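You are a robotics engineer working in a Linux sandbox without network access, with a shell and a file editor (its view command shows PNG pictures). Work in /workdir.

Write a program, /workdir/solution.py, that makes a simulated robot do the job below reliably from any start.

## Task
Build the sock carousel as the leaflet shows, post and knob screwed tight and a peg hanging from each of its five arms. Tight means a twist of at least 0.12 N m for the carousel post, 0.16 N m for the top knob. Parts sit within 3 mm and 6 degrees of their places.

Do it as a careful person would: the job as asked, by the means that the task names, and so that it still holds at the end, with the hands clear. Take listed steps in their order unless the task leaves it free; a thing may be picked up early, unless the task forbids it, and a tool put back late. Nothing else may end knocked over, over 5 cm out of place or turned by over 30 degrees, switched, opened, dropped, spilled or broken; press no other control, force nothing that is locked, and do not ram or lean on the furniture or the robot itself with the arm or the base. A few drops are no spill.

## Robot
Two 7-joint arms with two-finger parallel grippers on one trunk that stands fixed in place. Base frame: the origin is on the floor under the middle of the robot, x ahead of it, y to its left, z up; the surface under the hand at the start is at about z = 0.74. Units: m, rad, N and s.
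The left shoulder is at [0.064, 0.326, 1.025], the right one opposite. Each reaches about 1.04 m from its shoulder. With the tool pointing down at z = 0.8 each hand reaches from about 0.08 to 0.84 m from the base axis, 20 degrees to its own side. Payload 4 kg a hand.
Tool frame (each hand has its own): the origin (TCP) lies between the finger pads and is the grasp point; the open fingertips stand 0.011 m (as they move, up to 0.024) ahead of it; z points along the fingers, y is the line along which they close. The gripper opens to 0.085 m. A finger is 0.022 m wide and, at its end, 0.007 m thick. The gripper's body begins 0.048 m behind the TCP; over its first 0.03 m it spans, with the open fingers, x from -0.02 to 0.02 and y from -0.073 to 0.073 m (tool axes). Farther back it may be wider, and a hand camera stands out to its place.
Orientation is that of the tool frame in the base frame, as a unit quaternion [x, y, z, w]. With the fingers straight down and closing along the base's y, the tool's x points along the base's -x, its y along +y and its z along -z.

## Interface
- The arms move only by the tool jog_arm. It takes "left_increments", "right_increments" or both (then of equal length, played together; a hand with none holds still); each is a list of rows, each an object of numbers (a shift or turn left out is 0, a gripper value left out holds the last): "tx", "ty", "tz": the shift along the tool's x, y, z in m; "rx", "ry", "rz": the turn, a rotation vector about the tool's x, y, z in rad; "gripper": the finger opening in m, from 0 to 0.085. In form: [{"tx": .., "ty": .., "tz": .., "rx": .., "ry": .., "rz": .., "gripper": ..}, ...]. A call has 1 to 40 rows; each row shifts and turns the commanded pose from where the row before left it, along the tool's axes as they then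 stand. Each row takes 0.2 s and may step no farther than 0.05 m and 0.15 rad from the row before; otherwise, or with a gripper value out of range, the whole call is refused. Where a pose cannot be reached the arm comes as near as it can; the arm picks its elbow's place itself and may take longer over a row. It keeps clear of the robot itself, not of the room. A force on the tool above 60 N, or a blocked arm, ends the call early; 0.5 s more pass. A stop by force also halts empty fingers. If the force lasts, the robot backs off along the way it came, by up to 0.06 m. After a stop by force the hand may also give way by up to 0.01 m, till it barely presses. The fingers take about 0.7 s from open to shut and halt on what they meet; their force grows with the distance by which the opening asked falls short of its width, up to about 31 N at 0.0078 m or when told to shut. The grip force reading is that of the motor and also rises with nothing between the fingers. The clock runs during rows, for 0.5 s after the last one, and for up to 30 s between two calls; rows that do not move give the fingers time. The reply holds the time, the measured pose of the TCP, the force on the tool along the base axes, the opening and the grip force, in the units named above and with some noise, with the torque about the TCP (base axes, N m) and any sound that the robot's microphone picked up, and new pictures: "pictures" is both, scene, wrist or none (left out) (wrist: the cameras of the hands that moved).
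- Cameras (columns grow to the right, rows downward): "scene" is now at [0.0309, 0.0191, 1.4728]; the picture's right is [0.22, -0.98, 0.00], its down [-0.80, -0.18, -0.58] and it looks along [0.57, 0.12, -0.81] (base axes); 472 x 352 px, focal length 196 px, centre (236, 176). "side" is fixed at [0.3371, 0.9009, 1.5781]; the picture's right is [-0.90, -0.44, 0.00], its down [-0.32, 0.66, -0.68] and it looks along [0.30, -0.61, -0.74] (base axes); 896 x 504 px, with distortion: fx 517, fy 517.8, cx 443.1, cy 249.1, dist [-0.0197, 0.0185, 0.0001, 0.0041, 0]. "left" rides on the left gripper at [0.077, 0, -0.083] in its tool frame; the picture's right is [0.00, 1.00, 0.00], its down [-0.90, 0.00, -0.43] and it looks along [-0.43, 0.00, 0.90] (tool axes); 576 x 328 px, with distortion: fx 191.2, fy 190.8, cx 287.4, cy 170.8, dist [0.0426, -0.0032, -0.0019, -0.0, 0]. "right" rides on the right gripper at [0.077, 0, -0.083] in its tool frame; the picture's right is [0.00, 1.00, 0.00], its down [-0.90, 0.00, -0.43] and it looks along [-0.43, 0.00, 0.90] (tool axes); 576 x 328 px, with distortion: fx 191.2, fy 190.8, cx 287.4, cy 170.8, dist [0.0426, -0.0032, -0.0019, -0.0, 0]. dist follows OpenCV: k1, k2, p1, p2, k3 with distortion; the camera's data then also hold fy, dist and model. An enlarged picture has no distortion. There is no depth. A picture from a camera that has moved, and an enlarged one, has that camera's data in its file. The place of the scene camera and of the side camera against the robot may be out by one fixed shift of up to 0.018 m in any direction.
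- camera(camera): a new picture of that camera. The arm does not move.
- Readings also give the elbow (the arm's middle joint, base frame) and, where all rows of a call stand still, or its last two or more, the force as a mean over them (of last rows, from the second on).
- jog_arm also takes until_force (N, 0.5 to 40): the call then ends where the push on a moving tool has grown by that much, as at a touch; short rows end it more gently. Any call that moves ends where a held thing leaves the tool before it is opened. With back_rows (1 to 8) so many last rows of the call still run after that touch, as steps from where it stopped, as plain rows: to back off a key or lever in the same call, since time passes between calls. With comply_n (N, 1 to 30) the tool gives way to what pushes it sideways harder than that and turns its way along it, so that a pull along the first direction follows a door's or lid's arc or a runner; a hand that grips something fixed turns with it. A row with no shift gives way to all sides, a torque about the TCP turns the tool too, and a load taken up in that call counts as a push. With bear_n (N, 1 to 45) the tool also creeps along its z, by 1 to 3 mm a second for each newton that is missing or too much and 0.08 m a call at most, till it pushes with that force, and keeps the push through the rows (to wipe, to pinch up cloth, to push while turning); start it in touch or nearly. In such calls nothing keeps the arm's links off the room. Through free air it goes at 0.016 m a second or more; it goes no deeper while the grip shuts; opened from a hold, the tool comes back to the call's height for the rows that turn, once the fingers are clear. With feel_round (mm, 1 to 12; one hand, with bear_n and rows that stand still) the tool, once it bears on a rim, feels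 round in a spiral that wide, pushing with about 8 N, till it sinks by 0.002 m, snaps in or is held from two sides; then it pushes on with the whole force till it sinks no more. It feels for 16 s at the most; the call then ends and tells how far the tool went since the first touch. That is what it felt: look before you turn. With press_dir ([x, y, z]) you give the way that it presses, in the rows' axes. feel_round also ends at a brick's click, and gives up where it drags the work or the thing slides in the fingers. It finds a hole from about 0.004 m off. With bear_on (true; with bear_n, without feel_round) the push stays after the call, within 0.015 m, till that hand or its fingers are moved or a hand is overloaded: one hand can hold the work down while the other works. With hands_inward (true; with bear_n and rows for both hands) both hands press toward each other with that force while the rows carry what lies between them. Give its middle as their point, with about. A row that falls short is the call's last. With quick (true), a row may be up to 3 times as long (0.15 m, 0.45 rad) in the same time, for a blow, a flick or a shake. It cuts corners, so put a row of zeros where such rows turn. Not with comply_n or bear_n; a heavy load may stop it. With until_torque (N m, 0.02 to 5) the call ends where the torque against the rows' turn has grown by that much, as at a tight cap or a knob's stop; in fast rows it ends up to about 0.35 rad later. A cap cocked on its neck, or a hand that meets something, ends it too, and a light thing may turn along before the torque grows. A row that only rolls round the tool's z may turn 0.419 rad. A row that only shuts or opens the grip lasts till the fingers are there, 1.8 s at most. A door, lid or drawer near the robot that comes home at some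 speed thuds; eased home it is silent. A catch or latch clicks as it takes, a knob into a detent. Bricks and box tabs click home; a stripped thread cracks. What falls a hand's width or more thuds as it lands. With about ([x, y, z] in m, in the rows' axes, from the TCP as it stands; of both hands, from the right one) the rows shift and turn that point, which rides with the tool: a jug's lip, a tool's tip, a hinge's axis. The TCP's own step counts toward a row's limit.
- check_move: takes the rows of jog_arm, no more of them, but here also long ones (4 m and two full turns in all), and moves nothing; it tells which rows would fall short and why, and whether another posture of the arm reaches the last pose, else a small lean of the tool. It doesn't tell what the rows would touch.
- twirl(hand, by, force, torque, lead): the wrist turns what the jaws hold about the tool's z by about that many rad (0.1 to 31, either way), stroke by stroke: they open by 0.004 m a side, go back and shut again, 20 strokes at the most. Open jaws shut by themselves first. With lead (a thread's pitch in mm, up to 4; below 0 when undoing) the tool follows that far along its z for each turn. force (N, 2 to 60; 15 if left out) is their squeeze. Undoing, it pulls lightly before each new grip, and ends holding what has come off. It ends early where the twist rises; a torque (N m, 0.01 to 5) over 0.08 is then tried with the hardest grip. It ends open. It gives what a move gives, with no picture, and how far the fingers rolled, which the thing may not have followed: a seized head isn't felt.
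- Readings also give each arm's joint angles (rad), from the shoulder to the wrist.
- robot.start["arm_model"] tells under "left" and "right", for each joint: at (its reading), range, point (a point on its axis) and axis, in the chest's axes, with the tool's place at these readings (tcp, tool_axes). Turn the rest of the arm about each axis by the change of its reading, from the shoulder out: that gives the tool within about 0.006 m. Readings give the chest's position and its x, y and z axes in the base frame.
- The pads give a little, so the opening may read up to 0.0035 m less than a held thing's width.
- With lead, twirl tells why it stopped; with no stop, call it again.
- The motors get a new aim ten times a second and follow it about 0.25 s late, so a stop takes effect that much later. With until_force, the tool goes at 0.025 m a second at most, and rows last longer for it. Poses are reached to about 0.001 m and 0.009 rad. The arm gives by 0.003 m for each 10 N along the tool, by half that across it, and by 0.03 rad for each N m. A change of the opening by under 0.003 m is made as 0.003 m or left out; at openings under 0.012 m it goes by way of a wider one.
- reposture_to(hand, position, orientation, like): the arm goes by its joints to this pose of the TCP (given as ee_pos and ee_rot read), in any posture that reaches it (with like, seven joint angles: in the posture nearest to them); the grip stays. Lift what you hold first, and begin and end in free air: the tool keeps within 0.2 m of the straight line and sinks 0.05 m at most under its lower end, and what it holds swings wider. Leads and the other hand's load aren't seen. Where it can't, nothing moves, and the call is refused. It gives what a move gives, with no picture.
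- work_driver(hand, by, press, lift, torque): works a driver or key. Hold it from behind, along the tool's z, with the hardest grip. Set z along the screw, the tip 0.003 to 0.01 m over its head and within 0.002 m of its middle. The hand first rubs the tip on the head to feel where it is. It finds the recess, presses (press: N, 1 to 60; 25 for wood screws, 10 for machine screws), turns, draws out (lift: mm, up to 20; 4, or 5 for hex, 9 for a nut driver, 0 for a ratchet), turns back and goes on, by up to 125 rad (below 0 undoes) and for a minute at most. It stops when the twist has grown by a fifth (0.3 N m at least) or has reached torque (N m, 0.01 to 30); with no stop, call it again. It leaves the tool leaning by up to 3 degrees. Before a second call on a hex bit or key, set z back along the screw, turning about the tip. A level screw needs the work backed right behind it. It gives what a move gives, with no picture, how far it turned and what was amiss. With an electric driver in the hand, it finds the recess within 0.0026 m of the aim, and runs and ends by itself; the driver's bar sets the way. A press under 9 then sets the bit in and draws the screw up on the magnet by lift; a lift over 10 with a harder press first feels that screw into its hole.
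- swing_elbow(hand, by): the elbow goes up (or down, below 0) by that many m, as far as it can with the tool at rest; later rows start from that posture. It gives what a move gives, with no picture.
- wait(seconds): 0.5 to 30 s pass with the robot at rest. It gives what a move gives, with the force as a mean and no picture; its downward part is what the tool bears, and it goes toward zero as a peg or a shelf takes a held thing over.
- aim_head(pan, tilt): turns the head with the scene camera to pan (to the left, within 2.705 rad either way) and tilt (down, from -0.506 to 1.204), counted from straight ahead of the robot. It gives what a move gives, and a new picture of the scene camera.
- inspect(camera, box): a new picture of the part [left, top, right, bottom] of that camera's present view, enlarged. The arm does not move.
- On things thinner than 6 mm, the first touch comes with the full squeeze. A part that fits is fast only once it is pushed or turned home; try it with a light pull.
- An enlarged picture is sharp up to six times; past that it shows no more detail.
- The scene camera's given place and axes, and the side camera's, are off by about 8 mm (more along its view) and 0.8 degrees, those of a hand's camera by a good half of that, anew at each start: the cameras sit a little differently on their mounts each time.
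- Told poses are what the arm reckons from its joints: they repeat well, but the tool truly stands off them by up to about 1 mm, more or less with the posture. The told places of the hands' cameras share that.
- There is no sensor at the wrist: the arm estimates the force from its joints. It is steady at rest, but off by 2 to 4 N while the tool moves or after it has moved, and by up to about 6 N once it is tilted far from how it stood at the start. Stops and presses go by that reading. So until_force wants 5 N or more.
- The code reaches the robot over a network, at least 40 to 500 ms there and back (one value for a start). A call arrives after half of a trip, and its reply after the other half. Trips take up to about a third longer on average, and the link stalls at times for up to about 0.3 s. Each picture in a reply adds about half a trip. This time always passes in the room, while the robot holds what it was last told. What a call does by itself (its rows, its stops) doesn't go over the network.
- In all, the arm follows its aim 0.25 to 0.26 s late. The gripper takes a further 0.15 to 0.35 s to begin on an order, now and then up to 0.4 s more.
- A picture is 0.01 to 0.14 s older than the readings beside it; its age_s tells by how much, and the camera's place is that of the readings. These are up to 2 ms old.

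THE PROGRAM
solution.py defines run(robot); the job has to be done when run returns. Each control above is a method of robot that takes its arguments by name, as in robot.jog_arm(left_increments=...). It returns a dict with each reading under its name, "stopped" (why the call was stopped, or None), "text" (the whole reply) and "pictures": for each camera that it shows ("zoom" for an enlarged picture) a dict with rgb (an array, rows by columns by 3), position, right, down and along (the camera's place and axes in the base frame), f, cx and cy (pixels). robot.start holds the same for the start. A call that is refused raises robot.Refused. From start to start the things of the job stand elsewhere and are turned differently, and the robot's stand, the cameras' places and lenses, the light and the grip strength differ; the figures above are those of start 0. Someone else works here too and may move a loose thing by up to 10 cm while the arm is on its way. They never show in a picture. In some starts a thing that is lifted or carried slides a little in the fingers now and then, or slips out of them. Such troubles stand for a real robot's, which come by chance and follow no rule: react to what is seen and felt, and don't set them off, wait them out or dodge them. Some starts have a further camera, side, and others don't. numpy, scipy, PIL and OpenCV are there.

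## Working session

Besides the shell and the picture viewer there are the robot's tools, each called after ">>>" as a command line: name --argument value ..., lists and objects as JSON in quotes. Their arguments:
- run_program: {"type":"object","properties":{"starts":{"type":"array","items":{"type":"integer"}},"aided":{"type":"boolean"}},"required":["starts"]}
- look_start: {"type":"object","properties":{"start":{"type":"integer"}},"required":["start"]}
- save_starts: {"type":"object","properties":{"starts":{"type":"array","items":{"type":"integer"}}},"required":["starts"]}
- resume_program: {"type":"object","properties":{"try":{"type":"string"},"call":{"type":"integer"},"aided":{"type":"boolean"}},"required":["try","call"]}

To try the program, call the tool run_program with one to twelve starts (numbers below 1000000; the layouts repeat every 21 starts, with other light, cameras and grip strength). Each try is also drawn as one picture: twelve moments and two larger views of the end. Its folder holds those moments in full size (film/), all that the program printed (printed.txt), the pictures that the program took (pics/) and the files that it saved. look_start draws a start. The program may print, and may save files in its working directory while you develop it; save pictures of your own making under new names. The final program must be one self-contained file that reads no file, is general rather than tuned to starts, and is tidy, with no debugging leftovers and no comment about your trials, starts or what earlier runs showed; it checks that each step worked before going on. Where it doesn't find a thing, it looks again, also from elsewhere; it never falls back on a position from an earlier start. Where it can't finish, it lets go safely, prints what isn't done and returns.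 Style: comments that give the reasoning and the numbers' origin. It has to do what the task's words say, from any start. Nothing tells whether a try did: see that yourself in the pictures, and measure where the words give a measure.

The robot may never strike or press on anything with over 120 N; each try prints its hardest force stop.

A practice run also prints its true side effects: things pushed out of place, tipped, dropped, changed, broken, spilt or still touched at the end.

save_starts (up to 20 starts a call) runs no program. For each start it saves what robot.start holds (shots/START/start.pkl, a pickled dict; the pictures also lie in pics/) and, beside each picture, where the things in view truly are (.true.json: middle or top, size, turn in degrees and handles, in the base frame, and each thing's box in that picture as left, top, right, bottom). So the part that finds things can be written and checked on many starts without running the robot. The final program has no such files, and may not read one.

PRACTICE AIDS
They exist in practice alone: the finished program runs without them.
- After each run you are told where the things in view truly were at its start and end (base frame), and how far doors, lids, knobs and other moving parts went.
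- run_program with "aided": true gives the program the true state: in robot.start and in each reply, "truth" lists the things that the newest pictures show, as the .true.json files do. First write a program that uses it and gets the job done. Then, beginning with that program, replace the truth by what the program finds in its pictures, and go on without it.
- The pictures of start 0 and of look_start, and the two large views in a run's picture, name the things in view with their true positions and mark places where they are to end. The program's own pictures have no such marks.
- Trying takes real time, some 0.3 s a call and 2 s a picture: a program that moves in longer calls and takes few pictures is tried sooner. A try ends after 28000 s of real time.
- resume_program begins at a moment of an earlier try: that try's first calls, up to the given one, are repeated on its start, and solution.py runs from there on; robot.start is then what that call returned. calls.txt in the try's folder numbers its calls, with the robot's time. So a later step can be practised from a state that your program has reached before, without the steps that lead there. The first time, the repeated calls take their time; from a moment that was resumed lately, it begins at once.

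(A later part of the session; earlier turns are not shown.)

```bash
cd /workdir; cat src/90_job.py
```

```text
# ---------------------------------------------------------------- the job

ORDER = [POST, HUB] + [ARM] * 5 + [DISC, KNOB] + [PEG] * 5  # as on the leaflet
PITCH = 1.25 * MM  # both threads are M8
TIGHT = 0.3  # N m; about twice what is asked, and less than the 0.5 at which the fingers slip


class Builder(Handler):
    def seats(self, kind):
        """The free seats for a kind of part; a round one may go on any way round."""
        mounted = self.world.mounted

        def round_seats(host, x, z, depth, thread=0.0, drop=0.0):
            return [Seat(host, Pose([x, 0, z * MM], about_z(a)), depth * MM - drop, thread=thread * MM, drop=drop)
                    for a in np.arange(12) * np.pi / 6]

        if kind is POST:
            seats = round_seats(mounted(FOOT)[0], 0, 28.5, 13.5, 5)
        elif kind is ARM:
            seats = [Seat(mounted(HUB)[0], Pose(R=about_z(k * FIFTH)) @ Pose([SOCKET_RADIUS, 0, 25 * MM]), 18 * MM)
                     for k in range(5)]
        elif kind is PEG:
            seats = [seat for arm in mounted(ARM) for seat in round_seats(arm, EYE_RADIUS, 12, 56, drop=DROP)]
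        else:
            seats = round_seats(mounted(POST)[0], 0, *{HUB: (125, 59), DISC: (162, 22), KNOB: (172, 12, 7)}[kind])
        return [seat for seat in seats if all(seat.pose.gap(t.pose)[0] > 0.015 for t in mounted(kind))]

    def plan(self, kind):
        """The next move: a part straight to its seat, or into a handier lie, or a neighbour out of its way."""
        things, seats = self.find(kind), self.seats(kind)
        for moves in zip(*[self.planner.ways(thing, seats) for thing in things]):
            if any(moves):
                return min(filter(None, moves), key=lambda move: move.cost)
        for neighbour in self.parts_near(np.vstack([thing.skin for thing in things]), 0.06):
            move = neighbour not in things and self.planner.aside(neighbour)
            if move:
                return move
        raise Trouble(f"no {kind.name} can be taken as it lies")

    def parts_near(self, points, distance):
        """The loose parts within that distance of the points, the nearest first."""
        gaps = {t: t.distance(points).min() for t in self.world.loose if t.kind in ORDER}
        return sorted((t for t in gaps if gaps[t] < distance), key=gaps.get)

    def make_room(self):
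        """Moves the parts that the growing carousel would shut in, and brings the foot within reach."""
        planner = self.planner
        for thing in self.parts_near(planner.finished().skin, 0.25):
            if thing.kind not in (POST, HUB) and thing in self.world.loose and not planner.stays_in_reach(thing):
                move = planner.aside(thing)
                if move:
                    self.carry(move)
        while np.linalg.norm(planner.upright_shift()) > 0.012:
            self.drag_foot(planner.upright_shift())

    def drag_foot(self, shift):
        """The foot is too heavy to lift by its stud, but it slides."""
        foot = self.world.built[0]
        for thing in self.parts_near(foot.skin + shift, 5 * MM):
            move = self.planner.aside(thing)
            if not (move and self.carry(move)):
                raise Trouble(f"the {thing.kind.name} is in the foot's way")
        if self.unconfirmed([foot]):
            raise Trouble("the foot is not where it was")
        move = self.planner.best_move(foot, [Seat(None, foot.pose.shifted(shift))], [shift])
        if not move:
            raise Trouble("the foot is out of reach")
        hand, pose = move.hand, foot.pose @ move.grasp
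        self.work_with(hand)
        self.travel(hand, backed(pose, LOOK_BACK), pose, pose.shifted(shift))
        self.pinch(hand, pose, move.width, move.opening)
        hand.jog(pose.shifted(shift), step=3 * MM, until_force=30)
        foot.pose = foot.pose.shifted((hand.pose.p - pose.p) * [1, 1, 0])
        hand.settle(hand.pose)
        hand.set_fingers(move.opening)
        hand.jog(backed(hand.pose, LOOK_BACK))
        if self.unconfirmed([foot]) or np.linalg.norm(self.planner.upright_shift()) > np.linalg.norm(shift) / 2 + 0.03:
            raise Trouble("the foot has not followed the hand")

    def screw(self, hand, seat, grasp):
        """Turns the part that stands on its thread until it is tight, and ends with the fingers open."""
        start, rolled = hand.held.pose @ grasp, 0.0
        # If the part has slid in the fingers, the hand is not on its axis.
        hand.load = None
        hand.set_fingers(hand.load_width + 10 * MM)
        hand.settle(start)
        # Slipping fingers roll on without the thread, so a few more turns are allowed than it has.
        while rolled < 2 * np.pi * (seat.thread / PITCH + 4):
            reply = hand.read(self.robot.twirl(hand=hand.name, by=4 * np.pi, force=20, torque=TIGHT, lead=PITCH / MM))
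            rolled += reply["fingers rolled"]
            if reply["stopped"] and "twist" not in reply["stopped"]:
                break
            # A rub may stop one call; only a tight thread stops a new one at once.
            if reply["stopped"] and reply["fingers rolled"] < 0.5:
                return rolled * PITCH / (2 * np.pi) > seat.thread / 2
            sunk = min(rolled * PITCH / (2 * np.pi), seat.thread)
            hand.settle(Pose(start.p - sunk * UP, hand.pose.R))
        return False

    def unconfirmed(self, parts):
        """Looks at mounted parts from above, from up to three sides; gives those not seen in their places."""
        for roll in (0, 1.3, -1.3):
            if parts:
                middle = np.mean([t.middle for t in parts], axis=0)
                radius = max(np.linalg.norm(t.middle - middle) + t.shape.radius for t in parts) + 0.015
                view = self.look_at(middle, radius, 0.1 + radius, roll)
                parts = [t for t in parts if not self.world.confirm(view, t)]
        return parts

    def review(self, parts):
        """A part that is not seen in its place, and turns up on the table, has to be mounted again."""
        for part in self.unconfirmed(parts):
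            kind, world = part.kind, self.world
            world.tumbled.add(kind)
            world.built.remove(part)
            world.observe(self.look_at(np.r_[part.middle[:2], TABLE], 0.2))
            if len(world.lying(kind) + world.mounted(kind)) < ORDER.count(kind):
                print(f"The {kind.name} was felt to go home, but cannot be made out in the pictures.")
                world.built.append(part)

    def relocate(self):
        """Looks for the foot again, from above the carousel's top; someone may have moved it."""
        foot = self.world.built[0]
        view = self.look_at(foot.middle, 0.2, 0.35)
        if not self.world.confirm(view, foot):
            self.world.follow(foot, (self.world.find_foot([view]) or foot).pose)

    def mount(self, kind):
        if kind is POST:
            self.make_room()
        move = self.carry(self.plan(kind))
        if not (move and move.seat.host):
            return
        hand, seat = move.hand, move.seat
        self.insert(hand, seat)
        part = seat.filled(kind)
        self.world.built.append(part)
        if seat.thread and not self.screw(hand, seat, move.grasp):
            print(f"The {kind.name} may not be tight.")
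        self.release(hand)
        # The knob fixes the arms, and after the last peg everything that shows is checked once more.
        self.review([part] + self.world.mounted(ARM) * (kind is KNOB) if self.to_do() else
                    [t for t in self.world.built if t.kind in (ARM, KNOB, PEG)])

    def to_do(self):
        return [kind for k, kind in enumerate(ORDER) if len(self.world.mounted(kind)) <= ORDER[:k].count(kind)]

    def persist(self, step):
        """Takes a step; after a setback, frees the hands and tries it again."""
        for setback in range(6):
            try:
                for hand in self.hands:
                    if hand.load:
                        self.empty(hand)
                if setback and self.world.built:
                    self.relocate()
                return step()
            except Trouble as trouble:
                print(f"Setback: {trouble}.")
                if self.attempt:
                    self.planner.failed.append((self.attempt.hand, self.attempt.thing.pose @ self.attempt.grasp))
                    self.attempt = None
        raise Trouble("too many setbacks in a row")

    def build(self):
        self.persist(self.get_bearings)
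        # Besides the moves to the seats, a part may need two to turn it and one to free it.
        for _ in range(4 * len(ORDER)):
            if self.to_do():
                self.persist(lambda: self.mount(self.to_do()[0]))

    def withdraw(self):
        for hand in self.hands:
            for step in [self.empty] * bool(hand.load) + [self.park]:
                try:
                    step(hand)
                except Trouble as trouble:
                    print(f"Setback: {trouble}.")


def run(robot):
    builder = Builder(robot)
    try:
        builder.build()
    except Trouble:
        print("Giving up.")
    builder.withdraw()
    left = builder.to_do()
    print(f"Not mounted: {', '.join(kind.name for kind in left)}." if left else "The carousel is built.")
```

```bash
cd /workdir; cat src/00_head.py src/30_vision.py
```

```text
"""Builds the sock carousel."""

import copy
import functools
import itertools
from collections import namedtuple

import cv2
import numpy as np
from scipy import ndimage
from scipy.optimize import least_squares
from scipy.spatial import KDTree
from scipy.spatial.transform import Rotation


# ---------------------------------------------------------------- seeing
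# Things are first found by matching their silhouettes in a plan view, then measured by sliding the
# edges of their models onto the edges in the picture.

CELL = 2 * MM  # pixel size of the plan view
PLAN_HEIGHT = TABLE + 0.012  # about the middle of a lying part
PLAN_CORNER, PLAN_SIZE = np.array([0.2, -0.66]), (430, 700)  # the table within the robot's reach


def ramp(value, zero, one):
    return np.clip((value - zero) / (one - zero), 0, 1).astype(np.float32)


def disc_kernel(radius):
    return cv2.getStructuringElement(cv2.MORPH_ELLIPSE, (2 * radius + 1, 2 * radius + 1))


def grown(mask, pixels):
    return cv2.dilate(mask, disc_kernel(pixels))


def sample(image, uv):
    return cv2.remap(image, uv.astype(np.float32), None, cv2.INTER_LINEAR, borderMode=cv2.BORDER_REPLICATE)


def edge_field(image, full):
    """Edge strength (1 from a gradient of `full` on) as a vector at twice the edge's angle.

    Doubling the angle makes dark-to-light and light-to-dark edges alike, and the product of two
    such fields rewards parallel edges while clutter cancels out.
    """
    g = np.atleast_3d(cv2.Scharr(image, cv2.CV_32F, 1, 0) + 1j * cv2.Scharr(image, cv2.CV_32F, 0, 1)) / 32
    doubled = (g * g).mean(axis=2)
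    strength = np.sqrt(np.abs(doubled)) + 1e-9
    doubled *= np.minimum(strength / full, 1) / strength ** 2
    return np.dstack([doubled.real, doubled.imag]).astype(np.float32)


class Camera:
    """A pinhole camera; size is rows by columns."""

    def __init__(self, pose, f, centre, size):
        self.pose, self.f, self.centre, self.size = pose, f, np.array(centre, float), size

    def project(self, points):
        local = self.pose.inv()(points)
        return self.f * local[..., :2] / np.maximum(local[..., 2:], 1e-3) + self.centre

    def on_plane(self, uv, z):
        ray = np.concatenate([(uv - self.centre) / self.f, np.ones_like(uv[..., :1])], axis=-1) @ self.pose.R.T
        return self.pose.p + ray * (z - self.pose.p[2]) / np.minimum(ray[..., 2:], -1e-3)

    def pixel(self, point):
        """The size of a pixel at that point."""
        return max(self.pose.inv()(point)[2], 0.02) / self.f

    def shows(self, uv, border=3):
        return ((uv >= border) & (uv < np.array(self.size[::-1]) - border)).all(axis=-1)

    def cropped(self, low, high):
        return Camera(self.pose, self.f, self.centre - low, tuple(np.subtract(high, low)[::-1]))

    def silhouette(self, solids, holes, pose):
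        """What these solids cover in the picture. With holes None, their bores count as covered too."""
        def filled(*outlines):
            image = np.zeros(np.multiply(self.size, 2), np.uint8)
            for points in outlines:
                uv = np.clip(2 * self.project(pose(points)) + 0.5, -1e5, 1e5)
                cv2.fillConvexPoly(image, cv2.convexHull(np.round(uv * 8).astype(np.int32)), 1, shift=3)
            return image

        bored = [s for s in solids if holes is not None and getattr(s, "bore", 0)]
        image = filled(*[s.hull for s in solids if s not in bored])
        for s in bored:
            through = [filled(circle_marks(centre, s.bore)[0]) for centre, _ in s.rims]
            image |= filled(s.hull) & ~(through[0] & through[1])
        if holes:
            eye = pose.inv()(self.pose.p)
            image &= ~filled(*[points for points, facing in holes if (eye - points[0]) @ facing > 0])
        return cv2.resize(image.astype(np.float32), self.size[::-1], interpolation=cv2.INTER_AREA)


class View:
    """An enlarged, and so undistorted, picture of a hand's camera."""

    def __init__(self, picture, hand):
        self.hand, self.f, self.centre = hand, picture["f"], (picture["cx"], picture["cy"])
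        # The picture's axes are given more finely than the tool's quaternion.
        self.tool = Pose(hand.pose.p, picture_pose(picture).R @ hand.mount.R.T)
        self.front = gripper_shapes(round(hand.opening / MM))[0]
        self.held = [hand.held] if hand.load else []
        # In logarithms a colour cast or a change of exposure is a mere offset.
        self.log = cv2.GaussianBlur(np.log(picture["rgb"].astype(np.float32) + 15), (0, 0), 0.7)

    @property
    def camera(self):
        return Camera(self.tool @ self.hand.lens, self.f, self.centre, self.log.shape[:2])

    def edges(self, shape, pose, hiders=()):
        """The model's edge points and directions (in its own frame) that this picture can show."""
        camera = self.camera
        P, T = shape.contours(pose.inv()(camera.pose.p))
        seen = camera.shows(camera.project(pose(P)))
        for other, where in [(self.front, self.tool)] + [(t.shape, t.pose) for t in hiders]:
            if seen.any():
                margin = 0.3 * MM if other is self.front else -0.3 * MM
                seen[seen] = ~other.hides((where.inv() @ pose)(P[seen]), where.inv()(camera.pose.p), margin)
        return P[seen], T[seen]

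    def hidden(self, thing, behind):
        """Whether a good part of a thing lies behind another."""
        back = behind.pose.inv()
        return behind.shape.hides(back(thing.skin), back(self.camera.pose.p), 0).mean() > 0.3

    def seek_edges(self, P, T, reach):
        """For world points on model edges: pixels, edge normals, pixels to the picture's edge, its strength."""
        camera = self.camera
        uv = camera.project(P)
        along = unit(camera.project(P + 1e-4 * T) - uv)
        normal = along[:, ::-1] * [1, -1]
        t = np.arange(-reach - 2, reach + 2.01, 0.5)
        profile = np.mean([sample(self.log, (uv + k * along)[:, None] + t[:, None] * normal[:, None])
                           for k in (-2, -1, 0, 1, 2)], axis=0)
        g = np.linalg.norm(ndimage.gaussian_filter1d(profile, 1.4, axis=1, order=1), axis=2) * 2
        peak = (g[:, 1:-1] >= g[:, 2:]) & (g[:, 1:-1] >= g[:, :-2]) & (np.abs(t[1:-1]) <= reach)
        # A near edge is preferred to a strong one.
        merit = peak * np.sqrt(g[:, 1:-1]) * np.exp(-0.5 * (t[1:-1] / (0.6 * reach)) ** 2)
        i, k = np.arange(len(uv)), merit.argmax(axis=1) + 1
        a, b, c = g[i, k - 1], g[i, k], g[i, k + 1]
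        offset = t[k] + 0.5 * np.clip(0.5 * (a - c) / np.minimum(a - 2 * b + c, -1e-9), -0.5, 0.5)
        return uv, normal, offset, ramp(b, 0.012, 0.04) * peak.any(axis=1)


def picture_pose(picture):
    axes = np.column_stack([picture["right"], picture["down"], picture["along"]])
    return Pose(picture["position"], Rotation.from_matrix(axes).as_matrix())


Fit = namedtuple("Fit", "pose support count")


def fit(views, shape, pose, spread, axes=np.eye(3), reach=3 * MM, hiders=()):
    """Moves a model until its edges lie on those of the pictures.

    spread is how far it may be off: shifts in mm and turns in degrees, along and about `axes`.
    support is the share of its edge points that ended on an edge, count their number.
    """
    sigma = np.maximum(np.r_[np.multiply(spread[:3], MM), np.radians(spread[3:])], 1e-6)
    guess, x, support = pose, np.zeros(6), np.zeros(0)
    for step, share in enumerate((1, 0.7, 0.45, 0.3, 0.15, 0, 0)):
        if step in (0, 3):
            edges = [view.edges(shape, pose, hiders) for view in views]
        rows, misses, weights, scales, near = [], [], [], [], []
        for view, (P, T) in zip(views, edges):
            if len(P) < 5:
                continue
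            camera, P, pivot = view.camera, pose(P), pose(shape.middle)
            pixel = camera.pixel(P.mean(axis=0))
            pixels = max(share * reach / pixel, 2.5)
            uv, normal, offset, strength = view.seek_edges(P, T @ pose.R.T, pixels)
            moves = [a + 0 * P for a in axes.T] + [np.cross(a, P - pivot) for a in axes.T]
            rows.append(np.column_stack([((camera.project(P + 1e-5 * m) - uv) * normal).sum(axis=1) / 1e-5
                                         for m in moves]) * pixel)
            misses.append(offset * pixel)
            weights.append(strength)
            scales.append(np.full(len(P), max(pixels / 3.5, 0.7) * pixel))
            near.append(strength * (np.abs(offset) < max(1.2, 0.35 * MM / pixel)))
        if not rows:
            return Fit(guess, 0.0, 0)
        J, miss, weight, scale, support = map(np.concatenate, (rows, misses, weights, scales, near))
        dx = np.zeros(6)
        for _ in range(6):
            # Neighbouring points err together, so each counts as if it were four times as uncertain.
            w = weight / (1 + ((miss - J @ dx) / scale) ** 2) ** 2 / (4 * np.maximum(scale, 0.15 * MM)) ** 2
            dx = np.linalg.solve(J.T @ (J * w[:, None]) + np.diag(sigma ** -2), J.T @ (w * miss) - x / sigma ** 2)
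        x += dx
        pose = guess.turned(turn(axes @ x[3:]), guess(shape.middle)).shifted(axes @ x[:3])
    return Fit(pose, float(support.mean()), len(support))


def search(view, shape, pose, spread, axes=np.eye(3), hiders=()):
    """Like fit, for a model that may be far off: tries poses in ever narrower clouds first."""
    camera, random = view.camera, np.random.default_rng(0)
    P, T = view.edges(shape, pose, hiders)
    if len(P) < 12:
        return Fit(pose, 0.0, 0)
    every = max(1, len(P) // 120)
    P, T, pivot = pose(P[::every]), T[::every] @ pose.R.T, pose(shape.middle)
    pixel = camera.pixel(P.mean(axis=0))
    field = edge_field(view.log, 0.04)
    span = np.r_[np.multiply(spread[:3], MM), np.radians(spread[3:])]
    best, tries = np.zeros((1, 6)), 720 if max(spread) < 7 else 3600
    for share, blur in ((1, 1.2 * MM), (0.25, 0.6 * MM), (0.08, 0.3 * MM)):
        x = np.vstack([best, np.repeat(best, tries // len(best), axis=0)
                       + share * span * random.uniform(-1, 1, (tries, 6))])
        R = turn(x[:, 3:] @ axes.T).transpose(0, 2, 1)
        points = (P - pivot) @ R + pivot + (x[:, :3] @ axes.T)[:, None]
        uv = camera.project(points)
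        a, b = np.moveaxis(unit(camera.project(points + 1e-4 * T @ R) - uv), -1, 0)
        seen = sample(cv2.GaussianBlur(field, (0, 0), max(blur / pixel, 0.7)), uv)
        score = ((seen[..., 0] * (b * b - a * a) - seen[..., 1] * 2 * a * b) * camera.shows(uv)).mean(axis=1)
        best = x[np.argsort(-score)[:24]]
    pose = pose.turned(turn(axes @ best[0, 3:]), pivot).shifted(axes @ best[0, :3])
    return fit([view], shape, pose, spread, axes, 1 * MM, hiders)


class Plan:
    """A view redrawn as from straight above, with a map for each colour."""

    def __init__(self, view, hiders=()):
        self.view, eye = view, view.camera
        # The picture's columns run along the base's y and its rows along x.
        above = Pose(eye.pose.p, [[0, 1, 0], [1, 0, 0], [0, 0, -1]])
        self.camera = Camera(above, (above.p[2] - PLAN_HEIGHT) / CELL, (above.p[:2] - PLAN_CORNER)[::-1] / CELL,
                             PLAN_SIZE)
        grid = np.dstack(np.meshgrid(np.arange(PLAN_SIZE[1]), np.arange(PLAN_SIZE[0]))).astype(float)
        uv = eye.project(self.camera.on_plane(grid, PLAN_HEIGHT))
        self.pixel = eye.pixel(eye.on_plane(np.array(eye.size[::-1]) / 2, PLAN_HEIGHT))
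        self.log = sample(cv2.GaussianBlur(view.log, (0, 0), max(0.3 * CELL / self.pixel, 0.3)), uv)
        self.seen = eye.shows(uv, 1) * (1 - sample(grown(eye.silhouette(view.front.solids, None, view.tool), 4), uv))
        self.seen = self.seen.astype(np.float32)
        for thing in hiders:
            self.hide(thing)

        # Against the grey table, which fills most of any picture, log(R/G) is about 0.55 for the orange
        # plastic, 0.23 for the wood and -0.8 for the teal; log(B/G) is -0.55, -0.37 and 0.
        table = np.median(self.log[self.seen > 0.5], axis=0) if self.seen.max() > 0.5 else np.zeros(3)
        tint = self.log - table.astype(np.float32)
        red, blue, self.light = tint[..., 0] - tint[..., 1], tint[..., 2] - tint[..., 1], tint.mean(axis=2)
        self.grey = ramp(np.hypot(red, blue), 0.2, 0.12)
        orange = ramp(red + 0.5 * blue, 0.09, 0.17)
        teal = ramp(red, -0.16, -0.3)
        # The hub's sockets are teal too, but far darker than its top.
        teal *= ramp(self.light - grown(np.where(teal > 0.5, self.light, -9), 6), -0.7, -0.4)
        # White is what stands out from the bare table around it.
        bare = self.grey * self.seen * (self.light > -0.55) + np.float32(1e-6)
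        filled = cv2.blur(self.light * bare, (31, 31)) / cv2.blur(bare, (31, 31))
        filled = np.where(bare > 0.5, self.light, filled)
        level = cv2.medianBlur(np.uint8(np.clip(filled * 100 + 128, 0, 255)), 31) / np.float32(100) - 1.28
        white = ramp(self.light - level, 0.06, 0.22) * self.grey
        # Bare metal is as grey as the table but for a highlight, which may lie off its middle.
        self.maps = {"orange": orange, "teal": teal, "white": white, "metal": grown(white, 3),
                     "wood": ramp(blue, -0.1, -0.2) * (1 - orange) * ramp(red, 0.02, 0.08),
                     "dark": ramp(self.light, -0.15, -0.35) * self.grey}
        self.covered = grown(np.maximum(np.maximum(orange, teal), white), 1)

    def open_to(self, colour):
        """Where a thing of that colour would show: parts may lie on the wood and hide it."""
        return self.seen * (1 - self.covered) if colour == "wood" else self.seen

    def hide(self, thing):
        self.seen *= 1 - grown(self.camera.silhouette(thing.shape.solids, None, thing.pose), 2)

    def window(self, thing):
        """A small window round a thing: its top left corner, the silhouette, the coloured part, and a ring outside."""
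        uv = self.camera.project(thing.pose(thing.shape.hull))
        low, high = np.floor(uv.min(axis=0)).astype(int) - 9, np.ceil(uv.max(axis=0)).astype(int) + 9
        camera = self.camera.cropped(low, high)
        whole = camera.silhouette(thing.shape.solids, thing.shape.holes, thing.pose)
        if thing.kind is POST:
            return low, whole, camera.silhouette([HIGHLIGHT], (), thing.pose), grown(whole, 8) - grown(whole, 4)
        inside = whole
        if thing.kind is ARM:
            # Only its upper face is brighter than the table: where it overlaps itself, raised.
            inside = np.minimum(whole, camera.silhouette(thing.shape.solids, (), thing.pose.shifted(10 * MM * UP)))
        return low, whole, inside, grown(whole, 3) - grown(whole, 1)

    @staticmethod
    def patch(image, low, size):
        return cv2.warpAffine(image, np.array([[1.0, 0, -low[0]], [0, 1, -low[1]]]), size[::-1])

    def agreement(self, thing):
        """The share of a thing that is in view, how much of that has its colour, and how much around it."""
        low, whole, inside, around = self.window(thing)
        seen, usable, colour = [self.patch(image, low, whole.shape) for image in (
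            self.seen, self.open_to(thing.kind.colour), self.maps[thing.kind.colour])]

        def share(region):
            return (region * usable * colour).sum() / ((region * usable).sum() + 1e-6)

        in_view, coloured = (inside * seen).sum() / inside.sum(), share(inside)
        if thing.kind is ARM:
            # A bright streak is no arm without the ring.
            ring_only = self.camera.cropped(low, low + whole.shape[::-1]).silhouette(ARM.shape.solids[1:2], (), thing.pose)
            coloured = np.sqrt(coloured * share(inside * ring_only))
        return in_view, coloured, share(around)

    def matches(self, kind, rest, low, high, yaws, scorer):
        """For each heading, the best score and place of a silhouette whose middle lies in that box."""
        spot = self.camera.on_plane((low + high) / 2, PLAN_HEIGHT)
        for yaw in yaws:
            thing = Thing.lying(kind, rest, spot, yaw)
            corner, *templates = self.window(thing)
            size = tuple(np.add(templates[0].shape, (high - low)[::-1]))

            def correlate(image, template, corner=corner - (high - low) // 2, size=size):
                return cv2.matchTemplate(self.patch(image, corner, size), template, cv2.TM_CCORR)

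            scores = scorer(correlate, *templates)
            shift = (np.array(np.unravel_index(scores.argmax(), scores.shape)) - ((high - low) // 2)[::-1]) * CELL
            # What stands higher than the plan's plane moves less than its image there.
            shift *= (self.camera.pose.p[2] - thing.middle[2]) / (self.camera.pose.p[2] - PLAN_HEIGHT)
            yield scores.max(), Thing.lying(kind, rest, spot[:2] + shift, yaw)

    def best_match(self, *arguments):
        return max(self.matches(*arguments), key=lambda match: match[0])

    def rematch(self, thing, yaws, scorer):
        """A silhouette changes with its place in the picture, so a match from a wide box is made again."""
        middle = self.camera.project(thing.middle).astype(int)
        return self.best_match(thing.kind, thing.rest, middle - 12, middle + 12, yaws, scorer)

    def find_coloured(self, colour, choices):
        """Explains the patches of one colour one after the other; yields the plausible readings of each."""
        left = self.maps[colour] * self.open_to(colour)
        vote = (2 * self.maps[colour] - 1) * self.open_to(colour)

        def scorer(correlate, whole, inside, around):
            return correlate(vote, inside) - 0.5 * correlate(left, around)

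        areas = [self.window(Thing.lying(kind, rest, self.camera.pose.p, 0))[1].sum() for kind, rest in choices]
        patches = grown(np.uint8(left > 0.5), 7 if colour == "wood" else 2)
        count, labels, boxes, _ = cv2.connectedComponentsWithStats(patches)
        for label in range(1, count):
            low, high = boxes[label, :2], boxes[label, :2] + boxes[label, 2:4]
            # A patch far larger than the things themselves is the wooden floor.
            while 0.45 * min(areas) < left[labels == label].sum() < 6 * max(areas):
                readings = [self.best_match(kind, rest, low, high, kind.headings(rest), scorer) for kind, rest in choices]
                best, thing = max(readings, key=lambda match: match[0])
                if best < 0.2 * min(areas):
                    break
                yield [t for gain, t in readings if gain > 0.6 * best and np.linalg.norm(t.middle - thing.middle) < 0.03]
                spent = grown(self.camera.silhouette(thing.shape.solids, thing.shape.holes, thing.pose), 1)
                left *= 1 - spent
                vote -= spent * np.maximum(vote, 0)

    def extent(self):
        rows, columns = np.nonzero(self.seen > 0.5)
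        return np.array([columns.min(), rows.min()]), np.array([columns.max(), rows.max()])

    def find_grey(self, kind, rest, count):
        """The likeliest places of a thing without a colour of its own, by its outline and its brightness."""
        field = edge_field(self.log, 0.05) * (1 - grown(1 - self.seen * self.grey, 2))[..., None]
        vote = self.maps[kind.colour] * self.seen

        def scorer(correlate, whole, inside, around):
            outline = edge_field(cv2.GaussianBlur(whole, (0, 0), 0.7), 0.4)
            return (correlate(field, outline) / np.abs(outline).sum()
                    + correlate(vote, inside / inside.sum() - around / around.sum()))

        yaws, found = kind.headings(rest), []
        matches = sorted(zip(self.matches(kind, rest, *self.extent(), yaws, scorer), yaws), key=lambda m: -m[0][0])
        for (score, thing), yaw in matches:
            if len(found) < count and score > 0.6 and all(
                    np.linalg.norm(thing.pose.p - other.pose.p) > 0.04 for other in found):
                found.append(self.rematch(thing, yaw + np.radians([-2, 0, 2]), scorer)[1])
        return found

    def find_leaflet(self):
        """The leaflet's lower hem: a long strip that is brighter than the table before and beside it."""
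        def slopes(image):
            return np.dstack([cv2.Scharr(image, cv2.CV_32F, dx, 1 - dx) / 32 for dx in (0, 1)])

        field = np.clip(slopes(self.light), -0.15, 0.15) * (1 - grown(1 - self.seen, 2))[..., None]

        def scorer(correlate, whole, inside, around):
            rim = slopes(cv2.GaussianBlur(whole, (0, 0), 1.5))
            # The strip's top edge is no edge of the leaflet.
            rim[..., 0] = np.maximum(rim[..., 0], 0)
            return correlate(field, rim)

        # It is set up to face the robot.
        yaws = np.radians(np.arange(-45, 46, 3))
        score, hem = self.rematch(self.best_match(HEM, "upright", *self.extent(), yaws, scorer)[1], yaws, scorer)
        return Thing(LEAFLET, hem.pose, "upright", score)


def fit_lens(mount, sightings, guess):
    """The camera's place on the tool, from where one point was seen (camera frame) at several tool poses.

    Also gives that point, and by how much each sighting misses it across the line of sight.
    """
    # The mount is off by some millimetres and half a degree; the point's height over the table is known.
    sigma = np.array([6 * MM] * 3 + [0.006] * 3 + [30 * MM, 30 * MM, 0.7 * MM])

    def solution(x):
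        lens, point = mount @ Pose(x[:3], turn(x[3:6])), guess + x[6:]
        errors = np.array([least_turn(seen, UP) @ ((tool @ lens).inv()(point) - seen) for tool, seen in sightings])
        return lens, point, errors

    def residuals(x):
        # Across the line of sight the arm's own error counts most; along it, the error of the apparent size.
        return np.r_[(solution(x * sigma)[2] / [0.3 * MM, 0.3 * MM, 2 * MM]).ravel(), x]

    x = least_squares(residuals, np.zeros(9)).x
    lens, point, errors = solution(least_squares(residuals, x, loss="cauchy", f_scale=2).x * sigma)
    return lens, point, np.linalg.norm(errors[:, :2], axis=1)
```

```bash
cd /workdir; cat src/40_world.py src/70_looking.py
```

```text
# ---------------------------------------------------------------- what is where

FIXTURES = (RACK, HOLDER, RAILS)
SPINNING = (HUB, ARM, PEG)
COLOURS = ("wood", "teal", "orange", "white", "metal")
USUAL_RESTS = {POST: ["lying"], PEG: ["lying", "on edge"], ARM: ["upright", "on rails"]}


class World:
    """The leaflet's stand, the loose things on the table, and the carousel as far as it is built."""

    def __init__(self):
        self.stand, self.loose, self.built = [], [], []
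        self.tumbled = set()  # kinds of which one was dropped, and may now lie any way up

    def things(self, without=()):
        return [t for t in self.stand + self.loose + self.built if t not in without]

    def obstacles(self, without=()):
        return np.vstack([np.zeros((0, 3))] + [t.skin for t in self.things(without)])

    def lying(self, kind):
        return [t for t in self.loose if t.kind is kind]

    def mounted(self, kind):
        return [t for t in self.built if t.kind is kind]

    def forget(self, thing):
        self.loose = [t for t in self.loose if t is not thing]

    def follow(self, part, seen):
        """Takes over a new sighting of a mounted part."""
        if part.kind in (ARM, PEG):
            # These have some degrees and millimetres of play, and tell little about the rest.
            part.pose = seen
            return
        axis, spin = self.built[0].pose.p, about_z(heading((seen.R @ part.pose.R.T)[:, 0]) * (part.kind is HUB))
        shift = (seen(part.shape.middle) - part.pose.turned(spin, axis)(part.shape.middle)) * [1, 1, 0]
        for thing in self.built:
            thing.pose = (thing.pose.turned(spin, axis) if thing.kind in SPINNING else thing.pose).shifted(shift)

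    def sight(self, view, part):
        """Looks for a mounted part near its place."""
        # An arm swings with the hub and in its socket, and sags until the knob clamps it.
        sag = 0.3 if self.mounted(KNOB) else 6
        spin = 8 if self.mounted(ARM) else 36
        spread = {ARM: (4, 12, sag, 0.3, sag, 10), HUB: (5, 5, 0.3, 0, 0, spin)}.get(part.kind, (5, 5, 0.3, 0, 0, 0))
        shape = PEG_HEAD.shape if part.kind is PEG else part.shape
        hiders = view.held + [t for t in self.built if t is not part]
        return search(view, shape, part.pose, spread, part.pose.R, hiders)

    def confirm(self, view, part):
        seen = self.sight(view, part)
        # A peg's head is as round and as wide as the eye under it, so its colour has to show too.
        if seen.support < 0.45 or part.kind is PEG and Plan(view).agreement(Thing(PEG_HEAD, seen.pose))[1] < 0.6:
            return False
        if part.kind is not ARM or self.mounted(KNOB):
            self.follow(part, seen.pose)
        return True

    def find_leaflet(self, views):
        """The leaflet is the one tall obstacle, and its print must not be taken for parts."""
        found = []
        for view in views:
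            hem = Plan(view).find_leaflet()
            seen = fit([view], hem.shape, hem.pose, (10, 10, 1, 0.1, 0.5, 4), reach=8 * MM)
            found.append((hem.score * seen.support, seen.pose))
        score, pose = max(found, key=lambda f: f[0])
        if score > 7:
            # It stands like a tent, so there is a second panel behind the ridge.
            self.stand = [Thing(LEAFLET, pose), Thing(LEAFLET, pose.turned(about_z(np.pi), pose([0, 0, 0.34])))]

    def find_foot(self, views):
        found = [self.measure(view, plan, thing) for view in views for plan in [Plan(view, self.stand)]
                 for thing in plan.find_grey(FOOT, "upright", 1)]
        foot = max((t for t in found if t.score > 0.25), key=lambda t: t.score, default=None)
        return foot and Thing.lying(FOOT, "upright", foot.middle, 0)

    def measure(self, view, plan, thing):
        """Fits a thing that rests on something, and scores how well the picture bears it out."""
        hiders = [t for t in self.stand + self.built + self.loose
                  if t.kind is not thing.kind and t.kind.colour in ("dark", "metal", "wood")
                  and np.linalg.norm(t.middle - thing.middle) < 0.25 and not self.same(t, thing)]
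        # An arm may lie across another part, at another height and tilt than on the table.
        give = 2.0 if thing.kind is ARM else 0.5
        guesses, spread, axes = [thing.pose], (6, 6, give, give, give, 4), np.eye(3)
        if thing.kind is POST and thing.rest == "lying":
            # Its two thick parts look alike from afar, and only they tell where it lies along its length.
            guesses += [thing.pose.turned(about_z(np.pi), thing.pose(z * MM * UP)) for z in (92, 62.5)]
            spread, axes = (20, 5, give, give, give, 3), about_z(heading(thing.pose.R[:, 2]))
        seen = max((search(view, thing.shape, guess, spread, axes, hiders) for guess in guesses),
                   key=lambda seen: seen.support)
        thing = Thing(thing.kind, seen.pose, thing.rest)
        in_view, inside, around = plan.agreement(thing)
        if thing.rest == "on end":
            # It turns no bright face upward.
            thing.score = float(in_view * ramp(seen.support, 0.3, 0.6))
        elif thing.kind is POST:
            # Its outline has a support of 0.55 or more, and that of things like it stays under 0.45.
            thing.score = float(in_view * ramp(seen.support, 0.35, 0.7) * (0.5 + 0.5 * (inside - 0.5 * around)))
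        else:
            thing.score = float(in_view * (inside - around) * (0.5 + 0.5 * seen.support))
        # Two things cannot be in one place, nor can one float; of two equal sightings the closer one counts.
        gap = min([t.distance(thing.skin).min() for t in hiders], default=1.0)
        if gap < -4 * MM or thing.rest == "on rails" and gap > 4 * MM:
            thing.score *= 0.8
        thing.score -= 0.05 * plan.pixel / MM
        return thing

    @staticmethod
    def same(one, other):
        """Whether two sightings must be of one and the same thing."""
        if one.kind is other.kind and one.kind not in (ARM, PEG):
            return True
        # One picture tells little of a thing's height, so they are compared at the same one.
        level = (one.middle - other.middle)[2] * UP
        shared = (one.distance(other.skin + level) < 4 * MM).mean() + (other.distance(one.skin - level) < 4 * MM).mean()
        return shared > 0.55 and (one.kind.colour == other.kind.colour or {one.kind, other.kind} == {ARM, POST})

    def note(self, thing):
        rivals = [t for t in self.loose if self.same(t, thing)]
        if thing.score > 0.3 and all(thing.score > t.score for t in rivals):
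            self.loose = [t for t in self.loose if t not in rivals] + [thing]

    def rests(self, kind):
        if kind in self.tumbled:
            return [rest for rest in kind.rests if rest not in ("in the rack", "on end")]
        return USUAL_RESTS.get(kind, ["upright"])

    def recheck(self, view, plan):
        """Follows the known things in a new picture, and forgets those that have plainly gone."""
        for thing in list(self.loose):
            in_view, coloured, _ = plan.agreement(thing)
            if in_view < 0.6 or thing.rest == "in the rack" or any(view.hidden(thing, t) for t in self.lying(RACK)):
                continue
            again = self.measure(view, plan, thing)
            if again.score > 0.6 * thing.score:
                thing.pose, thing.score = again.pose, again.score
            elif coloured < 0.2 and thing.kind is not POST and thing.rest != "on end":
                self.loose.remove(thing)
            else:
                # Any fair sighting may now take its place.
                thing.score = 0.3

    def observe(self, view, colours=COLOURS, recheck=True):
        """Brings the loose things up to date with one picture."""
        plan = Plan(view, self.stand + self.built + view.held)
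        if plan.seen.sum() < 500:
            return
        if recheck:
            self.recheck(view, plan)
        standing = [t for t in self.loose if t.rest == "on end" and t.score > 0.3]
        for thing in standing:
            plan.hide(thing)
        settled = [t.kind for t in self.built + standing if t.kind not in (ARM, PEG)]
        for colour in colours:
            kinds = [k for k in FIXTURES + (HUB, DISC, KNOB, PEG, ARM, POST) if k.colour == colour and k not in settled]
            if colour == "orange":
                self.find_in_rack(view, plan)
            if kinds and colour != "metal":
                for readings in plan.find_coloured(colour, [(k, rest) for k in kinds for rest in self.rests(k)]):
                    self.note(max((self.measure(view, plan, t) for t in readings), key=lambda t: t.score))
            elif kinds:
                for thing in self.lying(ARM) + self.lying(RACK):
                    if thing.score > 0.6:
                        plan.hide(thing)
                for thing in plan.find_grey(POST, "lying", 3):
                    self.note(self.measure(view, plan, thing))

    def take_stock(self, views, colours=COLOURS):
        """Finds everything in the views of a survey: first what hides or resembles other things."""
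        if not self.stand:
            self.find_leaflet(views[2::3])
        if not self.built:
            self.built = [foot for foot in [self.find_foot(views)] if foot]
        for some in (colours[:1], colours[1:]):
            for view in views:
                self.observe(view, some, recheck=False)

    def find_in_rack(self, view, plan):
        """A peg in the rack shows little more than its head, so each hole is looked at by itself."""
        for rack in self.lying(RACK):
            for hole in rack.pose(RACK_HOLES):
                head = Thing(PEG_HEAD, Pose(hole))
                in_view, inside, around = plan.agreement(head)
                if in_view > 0.5 and inside > 0.75:
                    head = self.measure(view, plan, head)
                    self.note(Thing(PEG, head.pose, "in the rack", head.score))
                    plan.hide(Thing(PEG, head.pose))


# ---------------------------------------------------------------- moving about and looking

# Tool x, tool z and outward tilt of three views that overlap and cover one side of the table.
SURVEY = ((0.47, 1.12, 0.0), (0.55, 1.12, 0.25), (0.62, 1.14, 0.5))
SURVEY_SHIFTS = (0.0, -0.13, 0.1)  # sideways, for a second and a third look
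# Views for calibration: the target's place in the tool frame, the tool's roll, and its tilt. Pure rolls
# at two distances give the tool's axis in the picture; the others give scale and turn about that axis.
CALIBRATION = [((0, 0, 0.19), -1.7, 0), ((0, 0, 0.085), -1.7, 0), ((0, 0, 0.085), 0, 0), ((0, 0, 0.085), 1.7, 0),
               ((0, 0, 0.19), 1.7, 0), ((0, 0, 0.19), 0, 0), ((0.03, 0.07, 0.1), 0, 0), ((0.03, -0.07, 0.1), 0, 0),
               ((0.02, 0, 0.11), 0, 0.4), ((0.05, 0, 0.11), 0, -0.3)]


class Explorer:
    """Takes the hands about, and keeps the world up to date with their cameras."""

    def __init__(self, robot):
        self.robot, self.world = robot, World()
        self.hands = [Hand(robot, name) for name in ("left", "right")]
        self.planner = Planner(self.world, self.hands)

    def travel(self, hand, *run):
        for pose, joints in self.planner.road(hand, *run):
            hand.go(pose, joints)

    def park(self, hand):
        if hand.pose.gap(hand.home)[0] > 0.02:
            self.travel(hand, hand.home)

    def work_with(self, hand):
        for other in self.hands:
            if other is not hand:
                self.park(other)

    def look_at(self, point, radius, distance=0.2, roll=0.0):
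        """A picture of what lies round a point, from above, with the hand that is nearest."""
        for hand in sorted(self.hands, key=lambda hand: np.linalg.norm(hand.pose.p - point)):
            outward = heading(point - hand.chain.shoulder)
            for tilt in (0, 0.2, 0.4, 0.6, -0.2):
                R = tool_facing(outward + roll, tilt, outward)
                # 30 mm toward the camera's side lies the middle of what the fingers leave free.
                pose = Pose(point - R @ [0.03, 0, distance], R)
                if (hand.chain.solve(pose) is not None
                        and self.planner.clearance(pose, hand.opening, self.world.obstacles(), hand.load) > 0.02):
                    self.work_with(hand)
                    self.travel(hand, pose)
                    return hand.photo(point, radius)
        raise Trouble("neither hand can get a view")

    def survey_views(self, shift=0.0):
        views = []
        for hand in self.hands:
            self.work_with(hand)
            for x, z, tilt in SURVEY:
                self.travel(hand, Pose([x, (0.27 + shift) * hand.chain.side, z], tool_facing(0, tilt)))
                # The part of the picture that the fingers leave free.
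                views.append(hand.zoom(np.tile(hand.frame_size, 2) * [0.195, 0, 0.805, 0.61]))
        return views

    def get_bearings(self):
        """Finds the leaflet and the foot, calibrates the cameras, and then finds all the rest."""
        for hand in self.hands:
            hand.go(hand.home, hand.chain.solve(hand.home))
        views = []
        for shift in SURVEY_SHIFTS:
            views += self.survey_views(shift)
            self.world.take_stock(views, ("wood", "teal", "orange"))
            if self.world.stand and self.world.built:
                break
        for hand in reversed(self.hands):
            self.calibrate(hand)
        self.world = self.planner.world = World()
        self.world.take_stock(views)
        if not self.world.built:
            raise Trouble("the foot is not to be found")

    def find(self, kind, near=None):
        """The loose things of a kind. If none is known: looks where one was lost, then all over, twice."""
        if near is not None:
            self.world.observe(self.look_at(np.r_[near[:2], TABLE], 0.17))
        for shift in SURVEY_SHIFTS:
            if not self.world.lying(kind):
                self.world.take_stock(self.survey_views(shift))
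                self.world.tumbled |= set() if self.world.lying(kind) else {kind}
        if not self.world.lying(kind):
            raise Trouble(f"no loose {kind.name} is to be found")
        return self.world.lying(kind)

    def calibration_poses(self, hand, target):
        outward, points = heading(target.middle - hand.chain.shoulder), self.world.obstacles()
        poses = [Pose(target.middle - R @ place, R) for place, roll, tilt in CALIBRATION
                 for R in [tool_facing(outward + roll, tilt, outward)]]
        return [pose for pose in poses if hand.chain.solve(pose) is not None
                and self.planner.clearance(pose, hand.opening, points) > 0.02]

    def calibrate(self, hand):
        """Finds how a camera truly sits on its hand, from views of one small part from many sides."""
        self.work_with(hand)
        handy = hand.chain.shoulder * [1, 0.5, 1] + [0.45, 0, 0]
        targets = [(t, self.calibration_poses(hand, t)) for t in self.world.loose
                   if t.kind in (HUB, DISC, KNOB, PEG) and t.rest != "in the rack"]
        targets.sort(key=lambda entry: 0.15 * (entry[0].kind in (KNOB, PEG)) - 0.1 * len(entry[1]) - 0.3 * entry[0].score
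                     + np.linalg.norm((entry[0].middle - handy)[:2]))
        for target, poses in targets[:3]:
            sightings, pose, misses = [], target.pose, np.zeros(0)
            for where in poses:
                self.travel(hand, where)
                doubt = 8 if len(sightings) > 2 else 20
                view = hand.photo(pose(target.shape.middle), target.shape.radius + doubt * MM)
                seen = search(view, target.shape, pose, (doubt, doubt, 6, 1, 1, 8 * (target.kind in (HUB, PEG))))
                if seen.support > 0.45:
                    sightings.append((view.tool, view.camera.pose.inv()(seen.pose(target.shape.middle))))
                    hand.lens, middle, misses = fit_lens(hand.mount, sightings, target.middle)
                    pose = seen.pose.shifted(middle - seen.pose(target.shape.middle))
            if np.count_nonzero(misses < 1 * MM) >= 7:
                return
            hand.lens = hand.mount
        raise Trouble(f"the {hand.name} camera could not be calibrated")
```

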